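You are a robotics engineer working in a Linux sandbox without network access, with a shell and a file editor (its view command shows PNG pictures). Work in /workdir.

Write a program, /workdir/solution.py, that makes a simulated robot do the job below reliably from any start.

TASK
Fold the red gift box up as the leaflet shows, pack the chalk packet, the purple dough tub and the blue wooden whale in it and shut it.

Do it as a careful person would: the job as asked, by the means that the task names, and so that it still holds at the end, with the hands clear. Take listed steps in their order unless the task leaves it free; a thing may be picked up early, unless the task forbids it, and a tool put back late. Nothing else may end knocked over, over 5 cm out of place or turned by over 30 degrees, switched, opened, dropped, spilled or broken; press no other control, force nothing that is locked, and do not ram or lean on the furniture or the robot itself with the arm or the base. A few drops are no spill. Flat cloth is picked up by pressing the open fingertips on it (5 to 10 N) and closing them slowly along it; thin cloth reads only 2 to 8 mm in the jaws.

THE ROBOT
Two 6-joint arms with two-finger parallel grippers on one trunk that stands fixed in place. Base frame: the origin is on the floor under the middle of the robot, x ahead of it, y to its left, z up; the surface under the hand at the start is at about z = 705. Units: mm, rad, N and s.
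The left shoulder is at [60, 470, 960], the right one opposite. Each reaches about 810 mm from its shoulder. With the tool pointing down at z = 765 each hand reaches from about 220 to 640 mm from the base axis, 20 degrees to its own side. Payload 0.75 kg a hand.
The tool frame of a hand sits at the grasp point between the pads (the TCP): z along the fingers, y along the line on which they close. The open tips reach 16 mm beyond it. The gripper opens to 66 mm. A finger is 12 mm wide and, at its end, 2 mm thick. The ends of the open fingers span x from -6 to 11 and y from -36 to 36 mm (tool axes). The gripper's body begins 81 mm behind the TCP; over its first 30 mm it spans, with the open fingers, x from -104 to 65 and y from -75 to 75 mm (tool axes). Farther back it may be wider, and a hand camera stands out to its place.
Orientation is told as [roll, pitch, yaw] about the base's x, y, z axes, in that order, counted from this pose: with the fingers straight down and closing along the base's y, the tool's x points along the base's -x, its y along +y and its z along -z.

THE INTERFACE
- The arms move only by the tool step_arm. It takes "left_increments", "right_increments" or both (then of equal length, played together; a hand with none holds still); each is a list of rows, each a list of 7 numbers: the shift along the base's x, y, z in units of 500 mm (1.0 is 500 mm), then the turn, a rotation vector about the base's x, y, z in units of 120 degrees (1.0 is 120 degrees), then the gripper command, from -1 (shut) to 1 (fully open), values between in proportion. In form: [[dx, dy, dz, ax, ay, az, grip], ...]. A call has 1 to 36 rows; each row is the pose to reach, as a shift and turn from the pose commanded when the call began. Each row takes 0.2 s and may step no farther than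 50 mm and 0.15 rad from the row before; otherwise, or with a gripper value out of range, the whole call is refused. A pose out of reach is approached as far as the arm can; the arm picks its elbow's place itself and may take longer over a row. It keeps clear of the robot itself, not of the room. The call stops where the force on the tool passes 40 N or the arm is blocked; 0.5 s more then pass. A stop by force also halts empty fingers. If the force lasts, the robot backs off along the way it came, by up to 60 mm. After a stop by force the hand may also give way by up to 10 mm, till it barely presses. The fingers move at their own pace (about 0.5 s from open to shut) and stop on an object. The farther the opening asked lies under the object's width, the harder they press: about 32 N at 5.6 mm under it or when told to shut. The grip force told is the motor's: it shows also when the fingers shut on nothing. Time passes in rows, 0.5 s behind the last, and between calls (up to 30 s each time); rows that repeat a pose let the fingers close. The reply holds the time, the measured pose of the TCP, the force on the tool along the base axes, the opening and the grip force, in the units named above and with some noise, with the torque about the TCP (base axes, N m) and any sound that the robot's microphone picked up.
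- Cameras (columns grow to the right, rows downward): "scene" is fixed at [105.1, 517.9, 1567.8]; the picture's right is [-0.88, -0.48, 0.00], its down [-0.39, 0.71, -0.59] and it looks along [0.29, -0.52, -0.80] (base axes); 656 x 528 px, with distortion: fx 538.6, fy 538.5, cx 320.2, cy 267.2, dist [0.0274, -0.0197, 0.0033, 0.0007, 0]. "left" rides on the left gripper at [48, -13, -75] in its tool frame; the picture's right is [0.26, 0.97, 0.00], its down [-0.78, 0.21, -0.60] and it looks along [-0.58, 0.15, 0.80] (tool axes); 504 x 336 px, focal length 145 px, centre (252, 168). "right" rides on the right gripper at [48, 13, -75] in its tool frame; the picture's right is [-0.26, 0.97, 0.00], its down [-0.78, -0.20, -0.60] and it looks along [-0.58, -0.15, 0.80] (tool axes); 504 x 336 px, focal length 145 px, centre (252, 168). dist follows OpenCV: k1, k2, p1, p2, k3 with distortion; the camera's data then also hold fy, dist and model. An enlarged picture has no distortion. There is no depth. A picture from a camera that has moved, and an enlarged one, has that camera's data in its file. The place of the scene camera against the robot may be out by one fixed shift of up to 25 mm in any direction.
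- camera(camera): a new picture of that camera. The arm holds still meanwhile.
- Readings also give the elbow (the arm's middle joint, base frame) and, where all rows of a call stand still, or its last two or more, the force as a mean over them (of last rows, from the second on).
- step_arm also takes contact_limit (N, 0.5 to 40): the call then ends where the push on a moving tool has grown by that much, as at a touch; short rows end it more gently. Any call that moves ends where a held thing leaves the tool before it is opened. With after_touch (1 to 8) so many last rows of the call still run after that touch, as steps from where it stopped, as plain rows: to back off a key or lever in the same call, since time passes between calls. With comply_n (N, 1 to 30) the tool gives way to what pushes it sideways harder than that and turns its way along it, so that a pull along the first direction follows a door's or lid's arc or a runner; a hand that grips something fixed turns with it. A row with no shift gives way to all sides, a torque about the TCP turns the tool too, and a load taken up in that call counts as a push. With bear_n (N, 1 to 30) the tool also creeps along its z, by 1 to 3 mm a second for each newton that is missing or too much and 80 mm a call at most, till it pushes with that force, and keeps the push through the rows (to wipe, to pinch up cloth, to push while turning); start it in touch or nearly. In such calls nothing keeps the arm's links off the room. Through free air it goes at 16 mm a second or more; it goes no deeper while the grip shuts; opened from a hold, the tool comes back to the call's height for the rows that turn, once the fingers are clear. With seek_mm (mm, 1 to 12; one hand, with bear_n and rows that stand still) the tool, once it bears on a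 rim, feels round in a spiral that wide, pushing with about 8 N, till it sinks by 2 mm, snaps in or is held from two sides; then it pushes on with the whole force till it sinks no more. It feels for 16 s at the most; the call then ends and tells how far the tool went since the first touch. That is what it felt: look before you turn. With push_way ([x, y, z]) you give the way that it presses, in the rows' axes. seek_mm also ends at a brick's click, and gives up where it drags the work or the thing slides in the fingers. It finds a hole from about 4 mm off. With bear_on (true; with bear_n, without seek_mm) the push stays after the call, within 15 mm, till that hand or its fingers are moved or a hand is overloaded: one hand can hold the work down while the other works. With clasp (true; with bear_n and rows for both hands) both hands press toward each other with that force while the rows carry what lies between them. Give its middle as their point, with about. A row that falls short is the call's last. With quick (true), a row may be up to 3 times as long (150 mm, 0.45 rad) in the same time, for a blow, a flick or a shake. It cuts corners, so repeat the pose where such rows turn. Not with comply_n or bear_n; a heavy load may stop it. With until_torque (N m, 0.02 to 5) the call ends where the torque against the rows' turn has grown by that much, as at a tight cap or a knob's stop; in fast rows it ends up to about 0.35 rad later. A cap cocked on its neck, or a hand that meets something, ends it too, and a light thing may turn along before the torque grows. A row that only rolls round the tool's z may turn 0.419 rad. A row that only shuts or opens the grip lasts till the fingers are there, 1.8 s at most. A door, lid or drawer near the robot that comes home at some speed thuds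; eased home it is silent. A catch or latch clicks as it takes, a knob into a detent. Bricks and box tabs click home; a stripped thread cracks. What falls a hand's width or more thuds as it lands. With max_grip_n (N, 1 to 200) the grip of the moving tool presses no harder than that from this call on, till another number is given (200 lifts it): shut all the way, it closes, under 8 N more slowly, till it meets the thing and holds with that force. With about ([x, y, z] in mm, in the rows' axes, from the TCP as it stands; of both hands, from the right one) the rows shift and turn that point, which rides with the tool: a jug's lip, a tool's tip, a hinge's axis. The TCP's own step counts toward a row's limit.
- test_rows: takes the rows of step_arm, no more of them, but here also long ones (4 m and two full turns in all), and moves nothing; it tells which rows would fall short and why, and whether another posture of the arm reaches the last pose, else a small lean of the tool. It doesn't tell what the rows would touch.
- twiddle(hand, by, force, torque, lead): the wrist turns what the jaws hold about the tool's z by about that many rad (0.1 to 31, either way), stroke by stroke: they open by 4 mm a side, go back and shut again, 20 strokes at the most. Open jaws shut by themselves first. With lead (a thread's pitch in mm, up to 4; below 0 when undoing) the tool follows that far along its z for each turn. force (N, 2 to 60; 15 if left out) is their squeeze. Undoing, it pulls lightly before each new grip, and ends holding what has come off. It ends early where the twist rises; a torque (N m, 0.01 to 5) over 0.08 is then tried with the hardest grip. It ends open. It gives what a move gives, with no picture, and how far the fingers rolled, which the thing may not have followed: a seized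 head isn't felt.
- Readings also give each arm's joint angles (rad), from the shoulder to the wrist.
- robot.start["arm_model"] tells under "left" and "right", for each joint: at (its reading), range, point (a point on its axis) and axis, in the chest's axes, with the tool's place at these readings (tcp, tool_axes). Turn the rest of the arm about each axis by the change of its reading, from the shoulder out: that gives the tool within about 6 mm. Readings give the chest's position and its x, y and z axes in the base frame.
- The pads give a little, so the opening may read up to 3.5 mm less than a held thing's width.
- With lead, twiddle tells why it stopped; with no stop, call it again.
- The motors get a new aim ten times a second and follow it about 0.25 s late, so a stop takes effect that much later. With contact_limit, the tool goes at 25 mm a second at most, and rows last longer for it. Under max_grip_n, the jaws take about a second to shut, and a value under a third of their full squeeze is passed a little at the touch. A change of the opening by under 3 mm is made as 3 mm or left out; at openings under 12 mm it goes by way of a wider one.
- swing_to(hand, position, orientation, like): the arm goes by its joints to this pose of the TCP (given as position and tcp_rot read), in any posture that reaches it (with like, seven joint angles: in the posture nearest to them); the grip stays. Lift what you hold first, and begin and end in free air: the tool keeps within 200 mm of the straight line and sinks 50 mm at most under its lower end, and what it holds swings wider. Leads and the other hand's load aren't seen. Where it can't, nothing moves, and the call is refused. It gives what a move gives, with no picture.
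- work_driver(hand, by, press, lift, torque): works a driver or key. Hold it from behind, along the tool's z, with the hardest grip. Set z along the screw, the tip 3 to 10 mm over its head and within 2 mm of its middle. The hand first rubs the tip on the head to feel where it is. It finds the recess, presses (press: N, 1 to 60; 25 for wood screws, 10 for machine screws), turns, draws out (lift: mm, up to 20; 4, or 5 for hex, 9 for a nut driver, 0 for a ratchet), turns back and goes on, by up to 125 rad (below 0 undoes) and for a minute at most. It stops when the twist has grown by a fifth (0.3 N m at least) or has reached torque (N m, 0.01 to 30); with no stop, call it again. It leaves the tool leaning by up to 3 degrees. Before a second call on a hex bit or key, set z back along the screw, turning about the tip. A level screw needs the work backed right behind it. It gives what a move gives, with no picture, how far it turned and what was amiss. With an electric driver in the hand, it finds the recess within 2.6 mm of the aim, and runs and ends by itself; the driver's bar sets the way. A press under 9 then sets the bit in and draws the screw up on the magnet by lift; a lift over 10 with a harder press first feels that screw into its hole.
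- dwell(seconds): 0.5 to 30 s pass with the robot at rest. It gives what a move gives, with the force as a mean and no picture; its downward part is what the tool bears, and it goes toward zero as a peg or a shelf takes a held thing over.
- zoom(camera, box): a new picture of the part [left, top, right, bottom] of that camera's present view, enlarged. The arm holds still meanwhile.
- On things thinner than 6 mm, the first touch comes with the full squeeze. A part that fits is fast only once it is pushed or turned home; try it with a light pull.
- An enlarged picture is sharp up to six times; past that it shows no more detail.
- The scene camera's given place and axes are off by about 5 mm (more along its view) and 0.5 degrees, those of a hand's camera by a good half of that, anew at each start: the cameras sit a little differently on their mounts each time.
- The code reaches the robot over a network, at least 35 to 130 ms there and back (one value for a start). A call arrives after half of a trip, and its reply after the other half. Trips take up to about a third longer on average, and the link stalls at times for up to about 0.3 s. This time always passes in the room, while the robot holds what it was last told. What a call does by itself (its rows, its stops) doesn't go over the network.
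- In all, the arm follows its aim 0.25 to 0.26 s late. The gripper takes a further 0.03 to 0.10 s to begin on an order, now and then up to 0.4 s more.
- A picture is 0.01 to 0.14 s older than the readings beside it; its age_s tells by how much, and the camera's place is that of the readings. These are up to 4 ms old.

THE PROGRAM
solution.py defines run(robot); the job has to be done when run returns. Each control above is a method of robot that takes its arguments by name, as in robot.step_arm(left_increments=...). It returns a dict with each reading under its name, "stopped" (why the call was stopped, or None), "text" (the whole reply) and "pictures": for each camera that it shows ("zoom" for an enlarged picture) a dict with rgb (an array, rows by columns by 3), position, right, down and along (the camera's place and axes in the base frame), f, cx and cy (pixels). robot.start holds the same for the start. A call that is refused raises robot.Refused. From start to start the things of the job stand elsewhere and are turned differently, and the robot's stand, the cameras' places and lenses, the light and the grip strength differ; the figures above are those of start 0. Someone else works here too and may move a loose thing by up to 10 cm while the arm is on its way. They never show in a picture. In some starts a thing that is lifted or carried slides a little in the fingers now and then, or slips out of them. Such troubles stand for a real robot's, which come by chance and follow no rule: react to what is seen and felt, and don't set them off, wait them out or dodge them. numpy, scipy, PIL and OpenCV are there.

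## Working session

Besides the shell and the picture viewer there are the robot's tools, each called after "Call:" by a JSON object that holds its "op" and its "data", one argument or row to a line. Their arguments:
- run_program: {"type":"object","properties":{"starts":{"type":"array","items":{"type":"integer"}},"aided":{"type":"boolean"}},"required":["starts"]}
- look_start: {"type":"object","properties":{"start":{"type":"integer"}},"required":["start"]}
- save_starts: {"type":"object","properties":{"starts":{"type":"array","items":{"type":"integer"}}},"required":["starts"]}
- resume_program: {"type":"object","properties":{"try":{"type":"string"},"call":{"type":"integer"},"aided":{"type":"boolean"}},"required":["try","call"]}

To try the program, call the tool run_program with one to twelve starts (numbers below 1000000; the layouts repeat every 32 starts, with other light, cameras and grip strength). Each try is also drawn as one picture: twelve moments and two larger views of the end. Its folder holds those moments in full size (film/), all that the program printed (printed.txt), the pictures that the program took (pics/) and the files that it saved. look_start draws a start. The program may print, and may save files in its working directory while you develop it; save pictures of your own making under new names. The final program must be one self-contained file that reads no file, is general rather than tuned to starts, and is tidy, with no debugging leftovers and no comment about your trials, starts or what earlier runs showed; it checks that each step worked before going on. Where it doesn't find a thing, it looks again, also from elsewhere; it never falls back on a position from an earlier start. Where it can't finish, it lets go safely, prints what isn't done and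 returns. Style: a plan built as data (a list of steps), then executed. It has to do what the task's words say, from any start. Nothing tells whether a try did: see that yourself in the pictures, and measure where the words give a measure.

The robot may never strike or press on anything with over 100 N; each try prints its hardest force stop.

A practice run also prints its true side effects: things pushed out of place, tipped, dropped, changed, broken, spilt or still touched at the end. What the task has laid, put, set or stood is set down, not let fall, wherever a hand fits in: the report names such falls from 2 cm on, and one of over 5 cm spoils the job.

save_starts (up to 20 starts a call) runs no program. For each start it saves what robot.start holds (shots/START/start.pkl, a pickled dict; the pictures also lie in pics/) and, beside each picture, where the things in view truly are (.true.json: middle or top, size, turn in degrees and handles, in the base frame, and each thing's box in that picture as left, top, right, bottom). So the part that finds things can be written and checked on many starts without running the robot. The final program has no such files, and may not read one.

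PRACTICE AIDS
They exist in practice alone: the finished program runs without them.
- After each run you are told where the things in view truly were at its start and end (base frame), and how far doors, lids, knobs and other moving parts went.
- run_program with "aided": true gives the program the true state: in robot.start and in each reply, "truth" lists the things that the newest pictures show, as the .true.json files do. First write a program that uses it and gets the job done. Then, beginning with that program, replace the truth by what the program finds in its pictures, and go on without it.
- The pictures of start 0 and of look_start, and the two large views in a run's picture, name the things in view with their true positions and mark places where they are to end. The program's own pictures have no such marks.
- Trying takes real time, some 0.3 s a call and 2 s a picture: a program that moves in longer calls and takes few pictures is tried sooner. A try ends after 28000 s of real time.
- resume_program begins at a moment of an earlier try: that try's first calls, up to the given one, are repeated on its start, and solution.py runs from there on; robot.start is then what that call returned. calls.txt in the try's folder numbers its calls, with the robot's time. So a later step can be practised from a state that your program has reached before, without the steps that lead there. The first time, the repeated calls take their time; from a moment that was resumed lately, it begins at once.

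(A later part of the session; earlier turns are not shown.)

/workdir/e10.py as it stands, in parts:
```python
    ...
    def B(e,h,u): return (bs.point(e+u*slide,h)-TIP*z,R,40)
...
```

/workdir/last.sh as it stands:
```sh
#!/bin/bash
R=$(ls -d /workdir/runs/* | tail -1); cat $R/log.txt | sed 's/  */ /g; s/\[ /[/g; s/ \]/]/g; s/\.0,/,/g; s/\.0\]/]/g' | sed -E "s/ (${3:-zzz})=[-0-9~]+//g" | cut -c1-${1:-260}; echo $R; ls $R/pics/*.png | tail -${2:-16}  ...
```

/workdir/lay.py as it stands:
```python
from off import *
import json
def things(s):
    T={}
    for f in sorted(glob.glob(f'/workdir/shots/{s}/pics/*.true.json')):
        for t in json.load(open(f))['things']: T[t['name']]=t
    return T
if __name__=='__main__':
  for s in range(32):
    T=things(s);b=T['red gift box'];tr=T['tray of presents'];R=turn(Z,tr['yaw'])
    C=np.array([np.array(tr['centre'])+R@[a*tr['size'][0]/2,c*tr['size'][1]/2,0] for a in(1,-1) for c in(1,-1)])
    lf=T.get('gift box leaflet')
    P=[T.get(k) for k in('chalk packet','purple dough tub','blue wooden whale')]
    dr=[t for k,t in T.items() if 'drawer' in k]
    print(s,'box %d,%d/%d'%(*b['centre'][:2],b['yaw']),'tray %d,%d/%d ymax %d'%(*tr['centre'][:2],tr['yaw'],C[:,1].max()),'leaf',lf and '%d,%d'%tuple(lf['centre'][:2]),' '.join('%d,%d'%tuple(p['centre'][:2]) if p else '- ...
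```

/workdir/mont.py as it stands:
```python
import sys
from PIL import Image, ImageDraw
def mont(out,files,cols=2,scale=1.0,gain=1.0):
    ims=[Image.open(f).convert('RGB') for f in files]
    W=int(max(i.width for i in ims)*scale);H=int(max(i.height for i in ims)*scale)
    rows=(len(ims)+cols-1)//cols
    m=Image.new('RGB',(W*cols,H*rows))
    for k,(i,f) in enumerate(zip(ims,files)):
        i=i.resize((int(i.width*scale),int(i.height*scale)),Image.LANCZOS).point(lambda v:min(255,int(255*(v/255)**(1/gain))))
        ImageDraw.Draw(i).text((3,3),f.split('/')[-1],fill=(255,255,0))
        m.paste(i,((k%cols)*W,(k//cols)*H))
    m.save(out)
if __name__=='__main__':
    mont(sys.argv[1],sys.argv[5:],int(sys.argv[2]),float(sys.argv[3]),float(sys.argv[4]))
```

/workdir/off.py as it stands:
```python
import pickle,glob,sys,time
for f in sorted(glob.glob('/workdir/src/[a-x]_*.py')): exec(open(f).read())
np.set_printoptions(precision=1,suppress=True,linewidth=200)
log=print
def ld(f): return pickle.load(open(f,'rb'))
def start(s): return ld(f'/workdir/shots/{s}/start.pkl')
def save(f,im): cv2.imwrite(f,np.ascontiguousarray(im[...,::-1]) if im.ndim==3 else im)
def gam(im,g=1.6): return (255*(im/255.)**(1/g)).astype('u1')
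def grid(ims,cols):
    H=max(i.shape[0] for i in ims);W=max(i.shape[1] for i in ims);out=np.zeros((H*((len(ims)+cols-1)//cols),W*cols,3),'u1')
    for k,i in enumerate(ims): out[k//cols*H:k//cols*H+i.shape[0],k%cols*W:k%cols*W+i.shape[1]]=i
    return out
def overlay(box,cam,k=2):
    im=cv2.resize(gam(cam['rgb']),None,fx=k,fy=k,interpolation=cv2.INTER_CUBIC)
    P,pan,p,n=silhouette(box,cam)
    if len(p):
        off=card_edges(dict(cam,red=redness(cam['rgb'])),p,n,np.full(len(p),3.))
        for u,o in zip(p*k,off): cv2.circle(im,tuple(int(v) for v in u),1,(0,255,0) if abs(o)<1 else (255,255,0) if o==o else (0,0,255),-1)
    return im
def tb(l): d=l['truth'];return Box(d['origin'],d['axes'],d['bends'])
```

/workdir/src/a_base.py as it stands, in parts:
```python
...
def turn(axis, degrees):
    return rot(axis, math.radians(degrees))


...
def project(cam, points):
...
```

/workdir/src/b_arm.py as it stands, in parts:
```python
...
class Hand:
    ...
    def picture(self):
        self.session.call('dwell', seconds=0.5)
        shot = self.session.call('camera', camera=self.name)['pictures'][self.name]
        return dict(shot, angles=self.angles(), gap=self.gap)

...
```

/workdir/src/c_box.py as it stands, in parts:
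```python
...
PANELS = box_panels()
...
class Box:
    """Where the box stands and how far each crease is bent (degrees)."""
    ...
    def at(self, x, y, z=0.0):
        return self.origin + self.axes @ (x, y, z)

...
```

```bash
cd /workdir; ./last.sh 260 8 'lfe|rfe|ls|rs|wt|iw|fw'; python3 mont.py v/m.png 3 0.7 1.4 $(ls runs/061_start21/pics/*zoom.png | tail -6)
```

```text
-1 0.7868056447213637
 p t1338 514 A [33.1 121.4] B [87.3 159.3] g 66.1 0.0 F [3. -1. -0.] bw=48 lbe=98 llw=95 l=13 lf=97 rbe=86 rlw=98 @413,375,706 y180 t0
 p t1340 516 A [-7.8 127.2] B [42.8 169.7] g 66.1 0.2 F [2. -2. -1.] bw=50 lbe=98 llw=95 l=14 lf=97 rbe=87 rlw=98 @412,407,706 y180 t0
 p t1343 518 A [-59.2 123.1] B [-9.9 167.1] g 66.1 0.1 F [1. -1. 1.] bw=47 lbe=98 llw=95 l=14 lf=97 rbe=86 rlw=98 @413,466,706 y180 t0
 p t1346 520 A [-111.8 101.8] B [-62.4 145.8] g 66.1 0.1 F [-3. -1. 1.] bw=38 lbe=98 llw=95 l=12 lf=97 rbe=85 rlw=98 @414,548,706 y180 t0
 p t1348 522 A [-150.9 81.2] B [-94.8 116.1] g 66.1 0.2 F [-0. -1. 1.] bw=36 lbe=98 llw=95 l=12 lf=97 rbe=85 rlw=98 @413,605,720 y-180 t10
 p t1350 524 A [-170.8 68.2] B [-109.4 92.8] g 66.1 0.1 F [1. 0. -1.] bw=36 lbe=98 llw=95 l=12 lf=97 rbe=85 rlw=98 @414,632,728 y179 t16
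== mark 524 near
/workdir/runs/061_start21
590_zoom 594_zoom 596_zoom 598_zoom 600_zoom 602_zoom 604_zoom 
```

View /workdir/v/m.png

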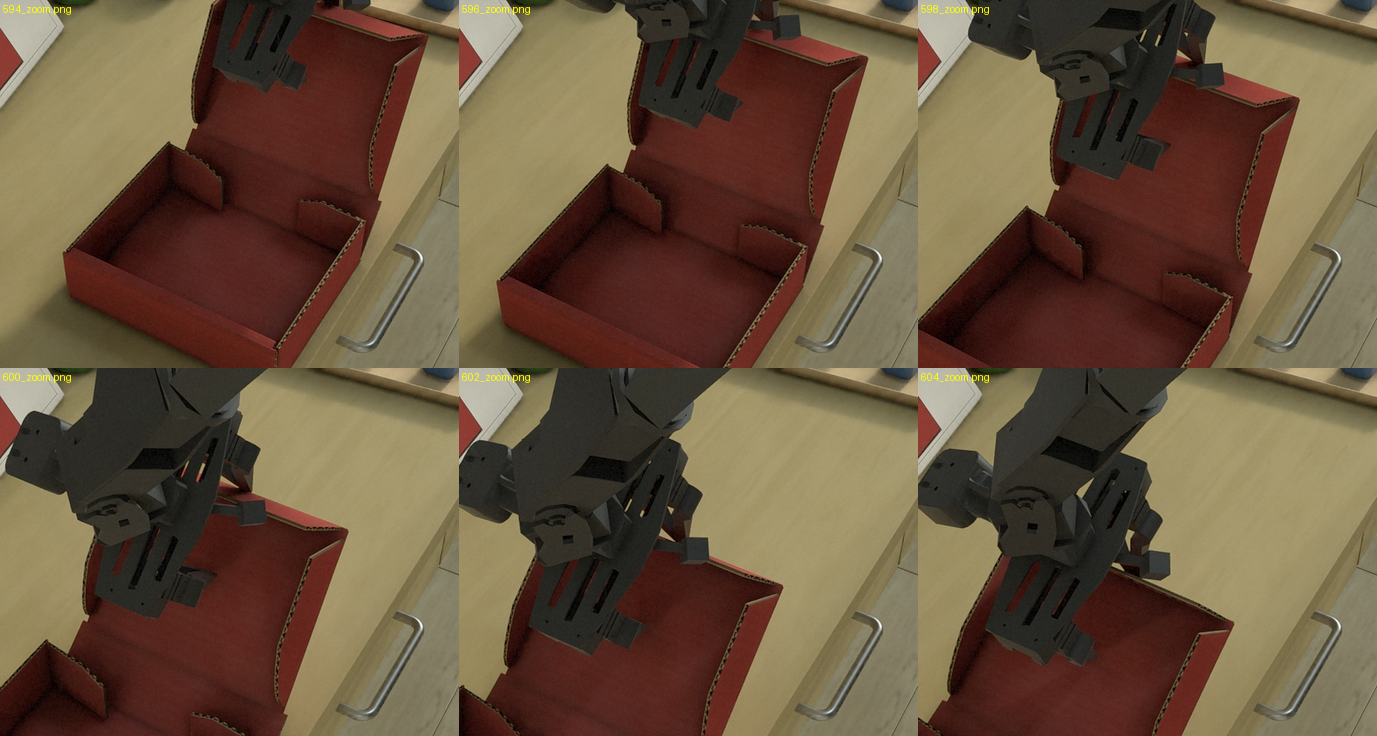

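```bash
cd /workdir; cat > t.py <<'E'
from lay import *
def top(cam,z=705,k=.33,x0=100,x1=950,y0=-500,y1=850):
    xs=np.arange(x1,x0,-1/k);ys=np.arange(y1,y0,-1/k);G=np.stack([*np.meshgrid(xs,ys,indexing='ij')],-1);P=np.concatenate([G,np.full(G.shape[:2]+(1,),z)],-1)
    uv=project(cam,P).astype('f4')-.5
    return cv2.remap(gam(cam['rgb'],1.4),uv[...,0],uv[...,1],cv2.INTER_LINEAR),lambda p:(int((y1-p[1])*k),int((x1-p[0])*k))
ims=[]
for s in range(32):
    im,f=top(start(s)['pictures']['scene']);T=things(s)
    b=T['red gift box'];B=Box([*b['centre'][:2],705],turn(Z,b['yaw']))
    for n,p in PANELS.items(): cv2.polylines(im,[np.array([f(B.at(*q)) for q in p[3]])],True,(255,255,0))
    for c in((60,470),(60,-470)): cv2.circle(im,f(c),int(580*.33),(0,255,255))
    cv2.line(im,f((255,850)),f((255,-500)),(255,0,255))
    cv2.putText(im,str(s),(4,20),0,.7,(0,255,0),2);ims.append(im)
save('v/a.png',grid(ims[:16],4));save('v/b.png',grid(ims[16:],4))
for s in range(32):
    lf=things(s).get('gift box leaflet')
    if lf and s<8: print(s,lf)
E
python3 t.py
```

```text
(no output)
```

View /workdir/v/a.png

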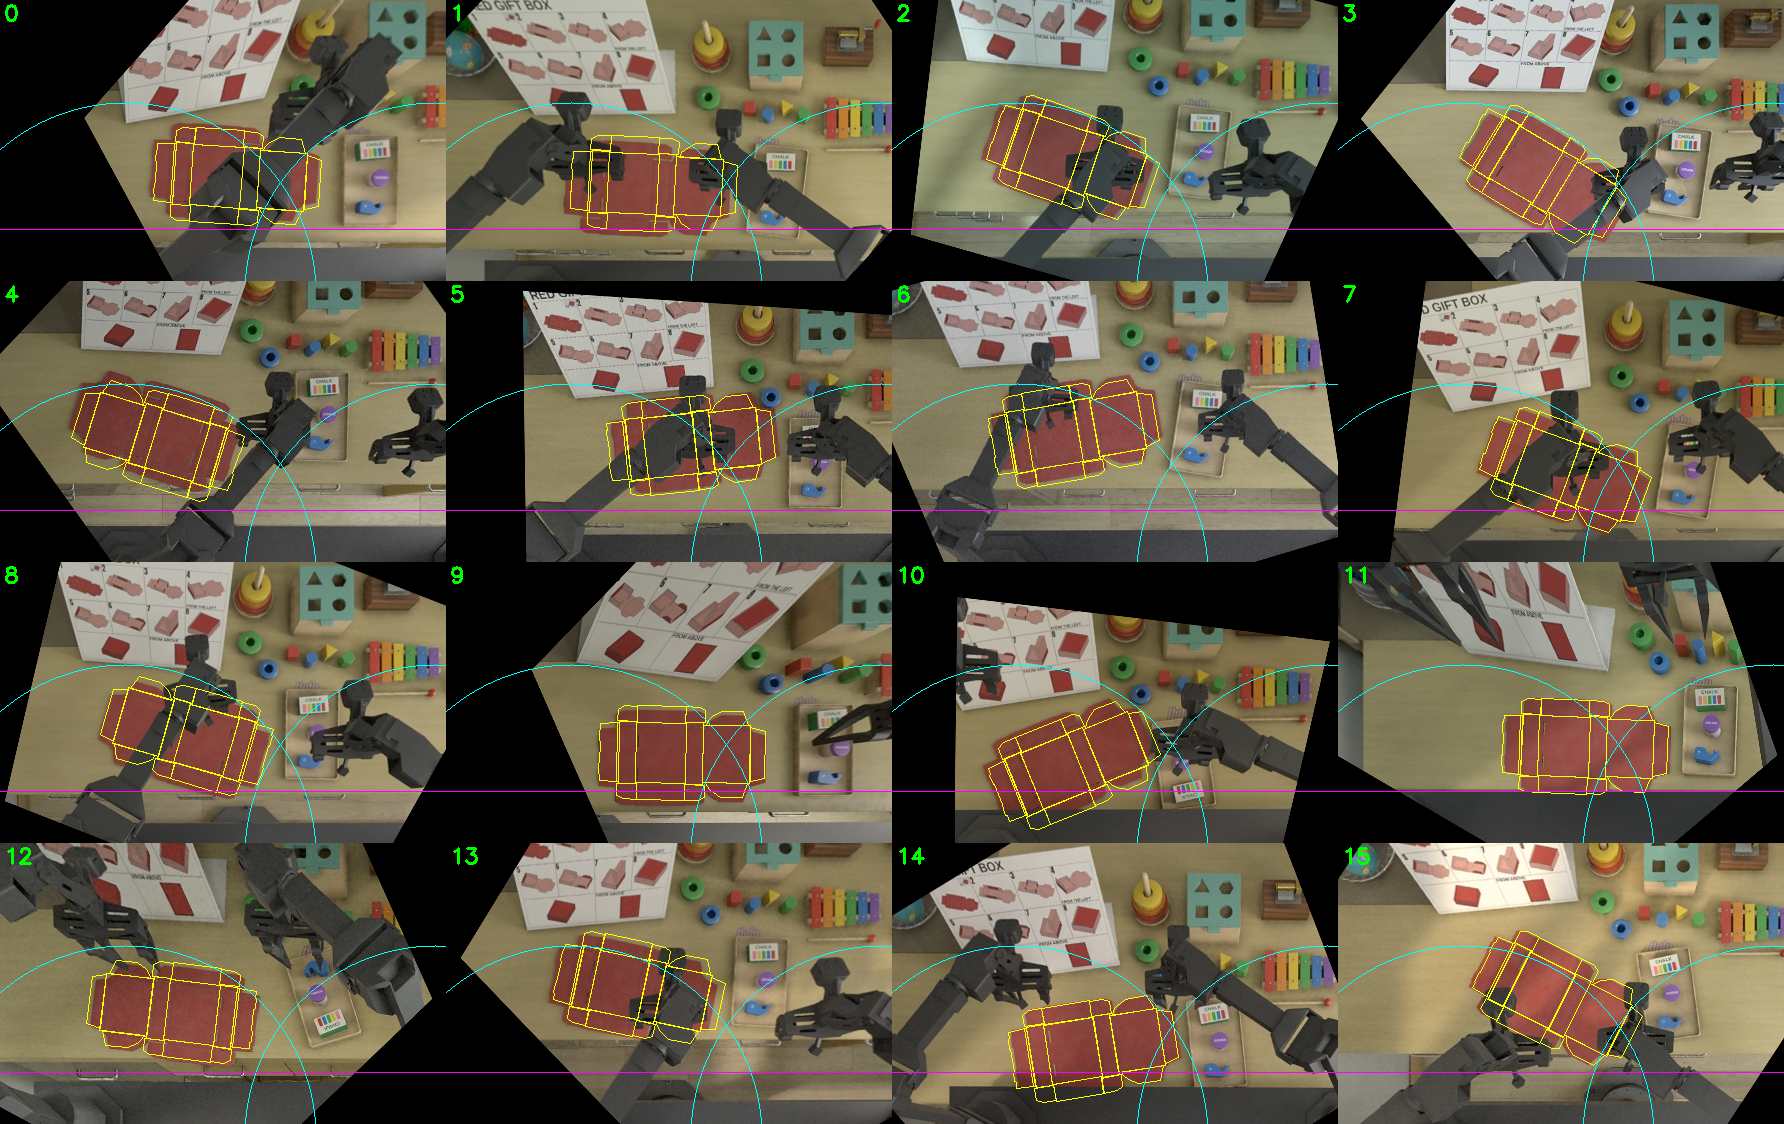

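View /workdir/v/b.png

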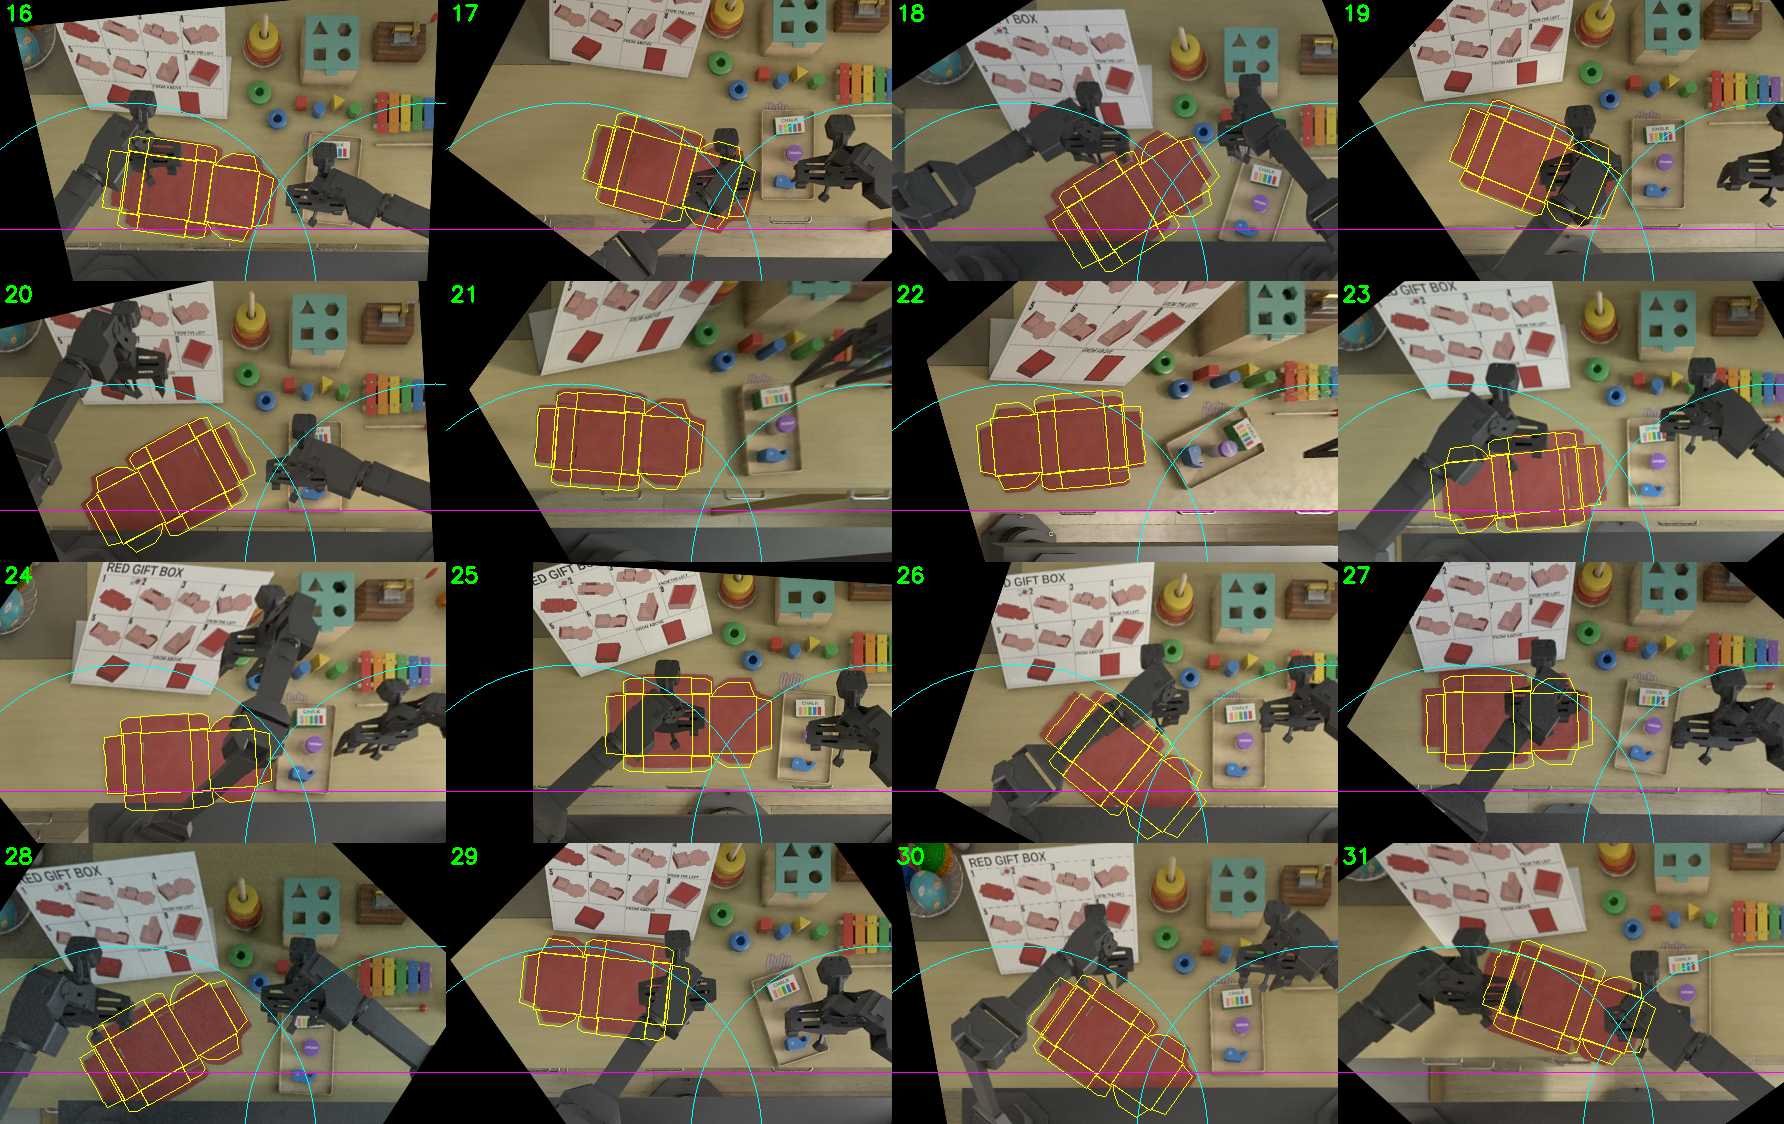

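```bash
cd /workdir; python3 mont.py v/m.png 3 0.9 1.3 shots/{24,30,21,12,11,25}/pics/000_scene.png; ls runs/061_start21/pics | tail -4; python3 - <<'E'
from lay import *
for s in range(32):
    c=start(s)['pictures']['scene'];print(s,c['position'].round(),c['along'].round(2),round(c['f']),end=' | ')
names={}
for s in range(32):
    for k,t in things(s).items():
        if 'gift box' not in k or 'leaf' in k: names.setdefault(k,set()).add(str(t.get('size')))
print();print(names)
E
```

```text
602_zoom.json
602_zoom.png
604_zoom.json
604_zoom.png
0 [ 105.  518. 1568.] [ 0.3 -0.5 -0.8] 539 | 1 [ 165. -117. 1724.] [ 0.2  0.2 -0.9] 445 | 2 [ 229.  268. 1739.] [ 0.3 -0.1 -1. ] 594 | 3 [  97.  512. 2016.] [ 0.3 -0.3 -0.9] 712 | 4 [ 162.  612. 2029.] [ 0.2 -0.3 -0.9] 673 | 5 [ 196.   18. 1747.] [ 0.1 -0.  -1. ] 554 | 6 [ 114.   69. 2062.] [ 0.3  0.1 -1. ] 712 | 7 [ 205.   92. 1734.] [ 0.2 -0.  -1. ] 546 | 8 [ 212.  267. 1735.] [ 0.2 -0.1 -1. ] 563 | 9 [ 156.  773. 1363.] [ 0.3 -0.7 -0.6] 619 | 10 [  84.  184. 1717.] [ 0.2 -0.  -1. ] 654 | 11 [-162. -446. 1404.] [ 0.6  0.5 -0.7] 677 | 12 [-228. -455. 1695.] [ 0.5  0.5 -0.7] 712 | 13 [ 244.  411. 1680.] [ 0.3 -0.3 -0.9] 519 | 14 [-102. -113. 1999.] [ 0.3  0.2 -0.9] 673 | 15 [ 340.  -96. 1719.] [ 0.1  0.2 -1. ] 417 | 16 [ 121.  100. 1744.] [ 0.2  0.  -1. ] 609 | 17 [ 119.  418. 2055.] [ 0.3 -0.2 -0.9] 712 | 18 [-131. -279. 2024.] [ 0.3  0.2 -0.9] 701 | 19 [ 247.  399. 1704.] [ 0.2 -0.3 -0.9] 520 | 20 [  64.   86. 1711.] [ 0.3  0.1 -1. ] 572 | 21 [ 132.  883. 1372.] [ 0.4 -0.7 -0.6] 583 | 22 [ 274.  912. 1349.] [ 0.2 -0.7 -0.7] 536 | 23 [ 188.   24. 1698.] [ 0.2  0.1 -1. ] 427 | 24 [-303. 1036. 2152.] [ 0.4 -0.5 -0.8] 712 | 25 [ 277.   15. 1755.] [ 0.1 -0.  -1. ] 578 | 26 [ -34.  254. 2020.] [ 0.3 -0.2 -0.9] 712 | 27 [ 192.  335. 1714.]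 [ 0.2 -0.2 -0.9] 540 | 28 [ 123.   41. 1704.] [ 0.1  0.2 -1. ] 432 | 29 [ 242.  338. 1760.] [ 0.1 -0.2 -1. ] 527 | 30 [-140.  105. 2005.] [ 0.4  0.  -0.9] 712 | 31 [ 194. -173. 1664.] [ 0.3  0.2 -0.9] 465 | 
{'chalk packet': {'[85.0, 50.0, 20.0]'}, 'purple dough tub': {'[49.0, 49.0, 30.0]'}, 'blue wooden whale': {'[71.0, 38.0, 20.0]'}, 'tray of presents': {'[160.0, 270.0, 14.0]'}, 'blue stacking ring': {'[60.0, 60.0, 18.0]'}, 'blue cylinder block': {'[34.0, 34.0, 38.0]'}, 'red cube block': {'[32.0, 32.0, 32.0]'}, 'yellow triangle block': {'[39.0, 34.0, 38.0]'}, 'green hexagon block': {'[39.0, 34.0, 38.0]'}, 'gift box leaflet': {'[420.0, 193.0, 265.0]'}, 'middle birch drawer': {'None'}, 'left birch drawer': {'None'}}
```

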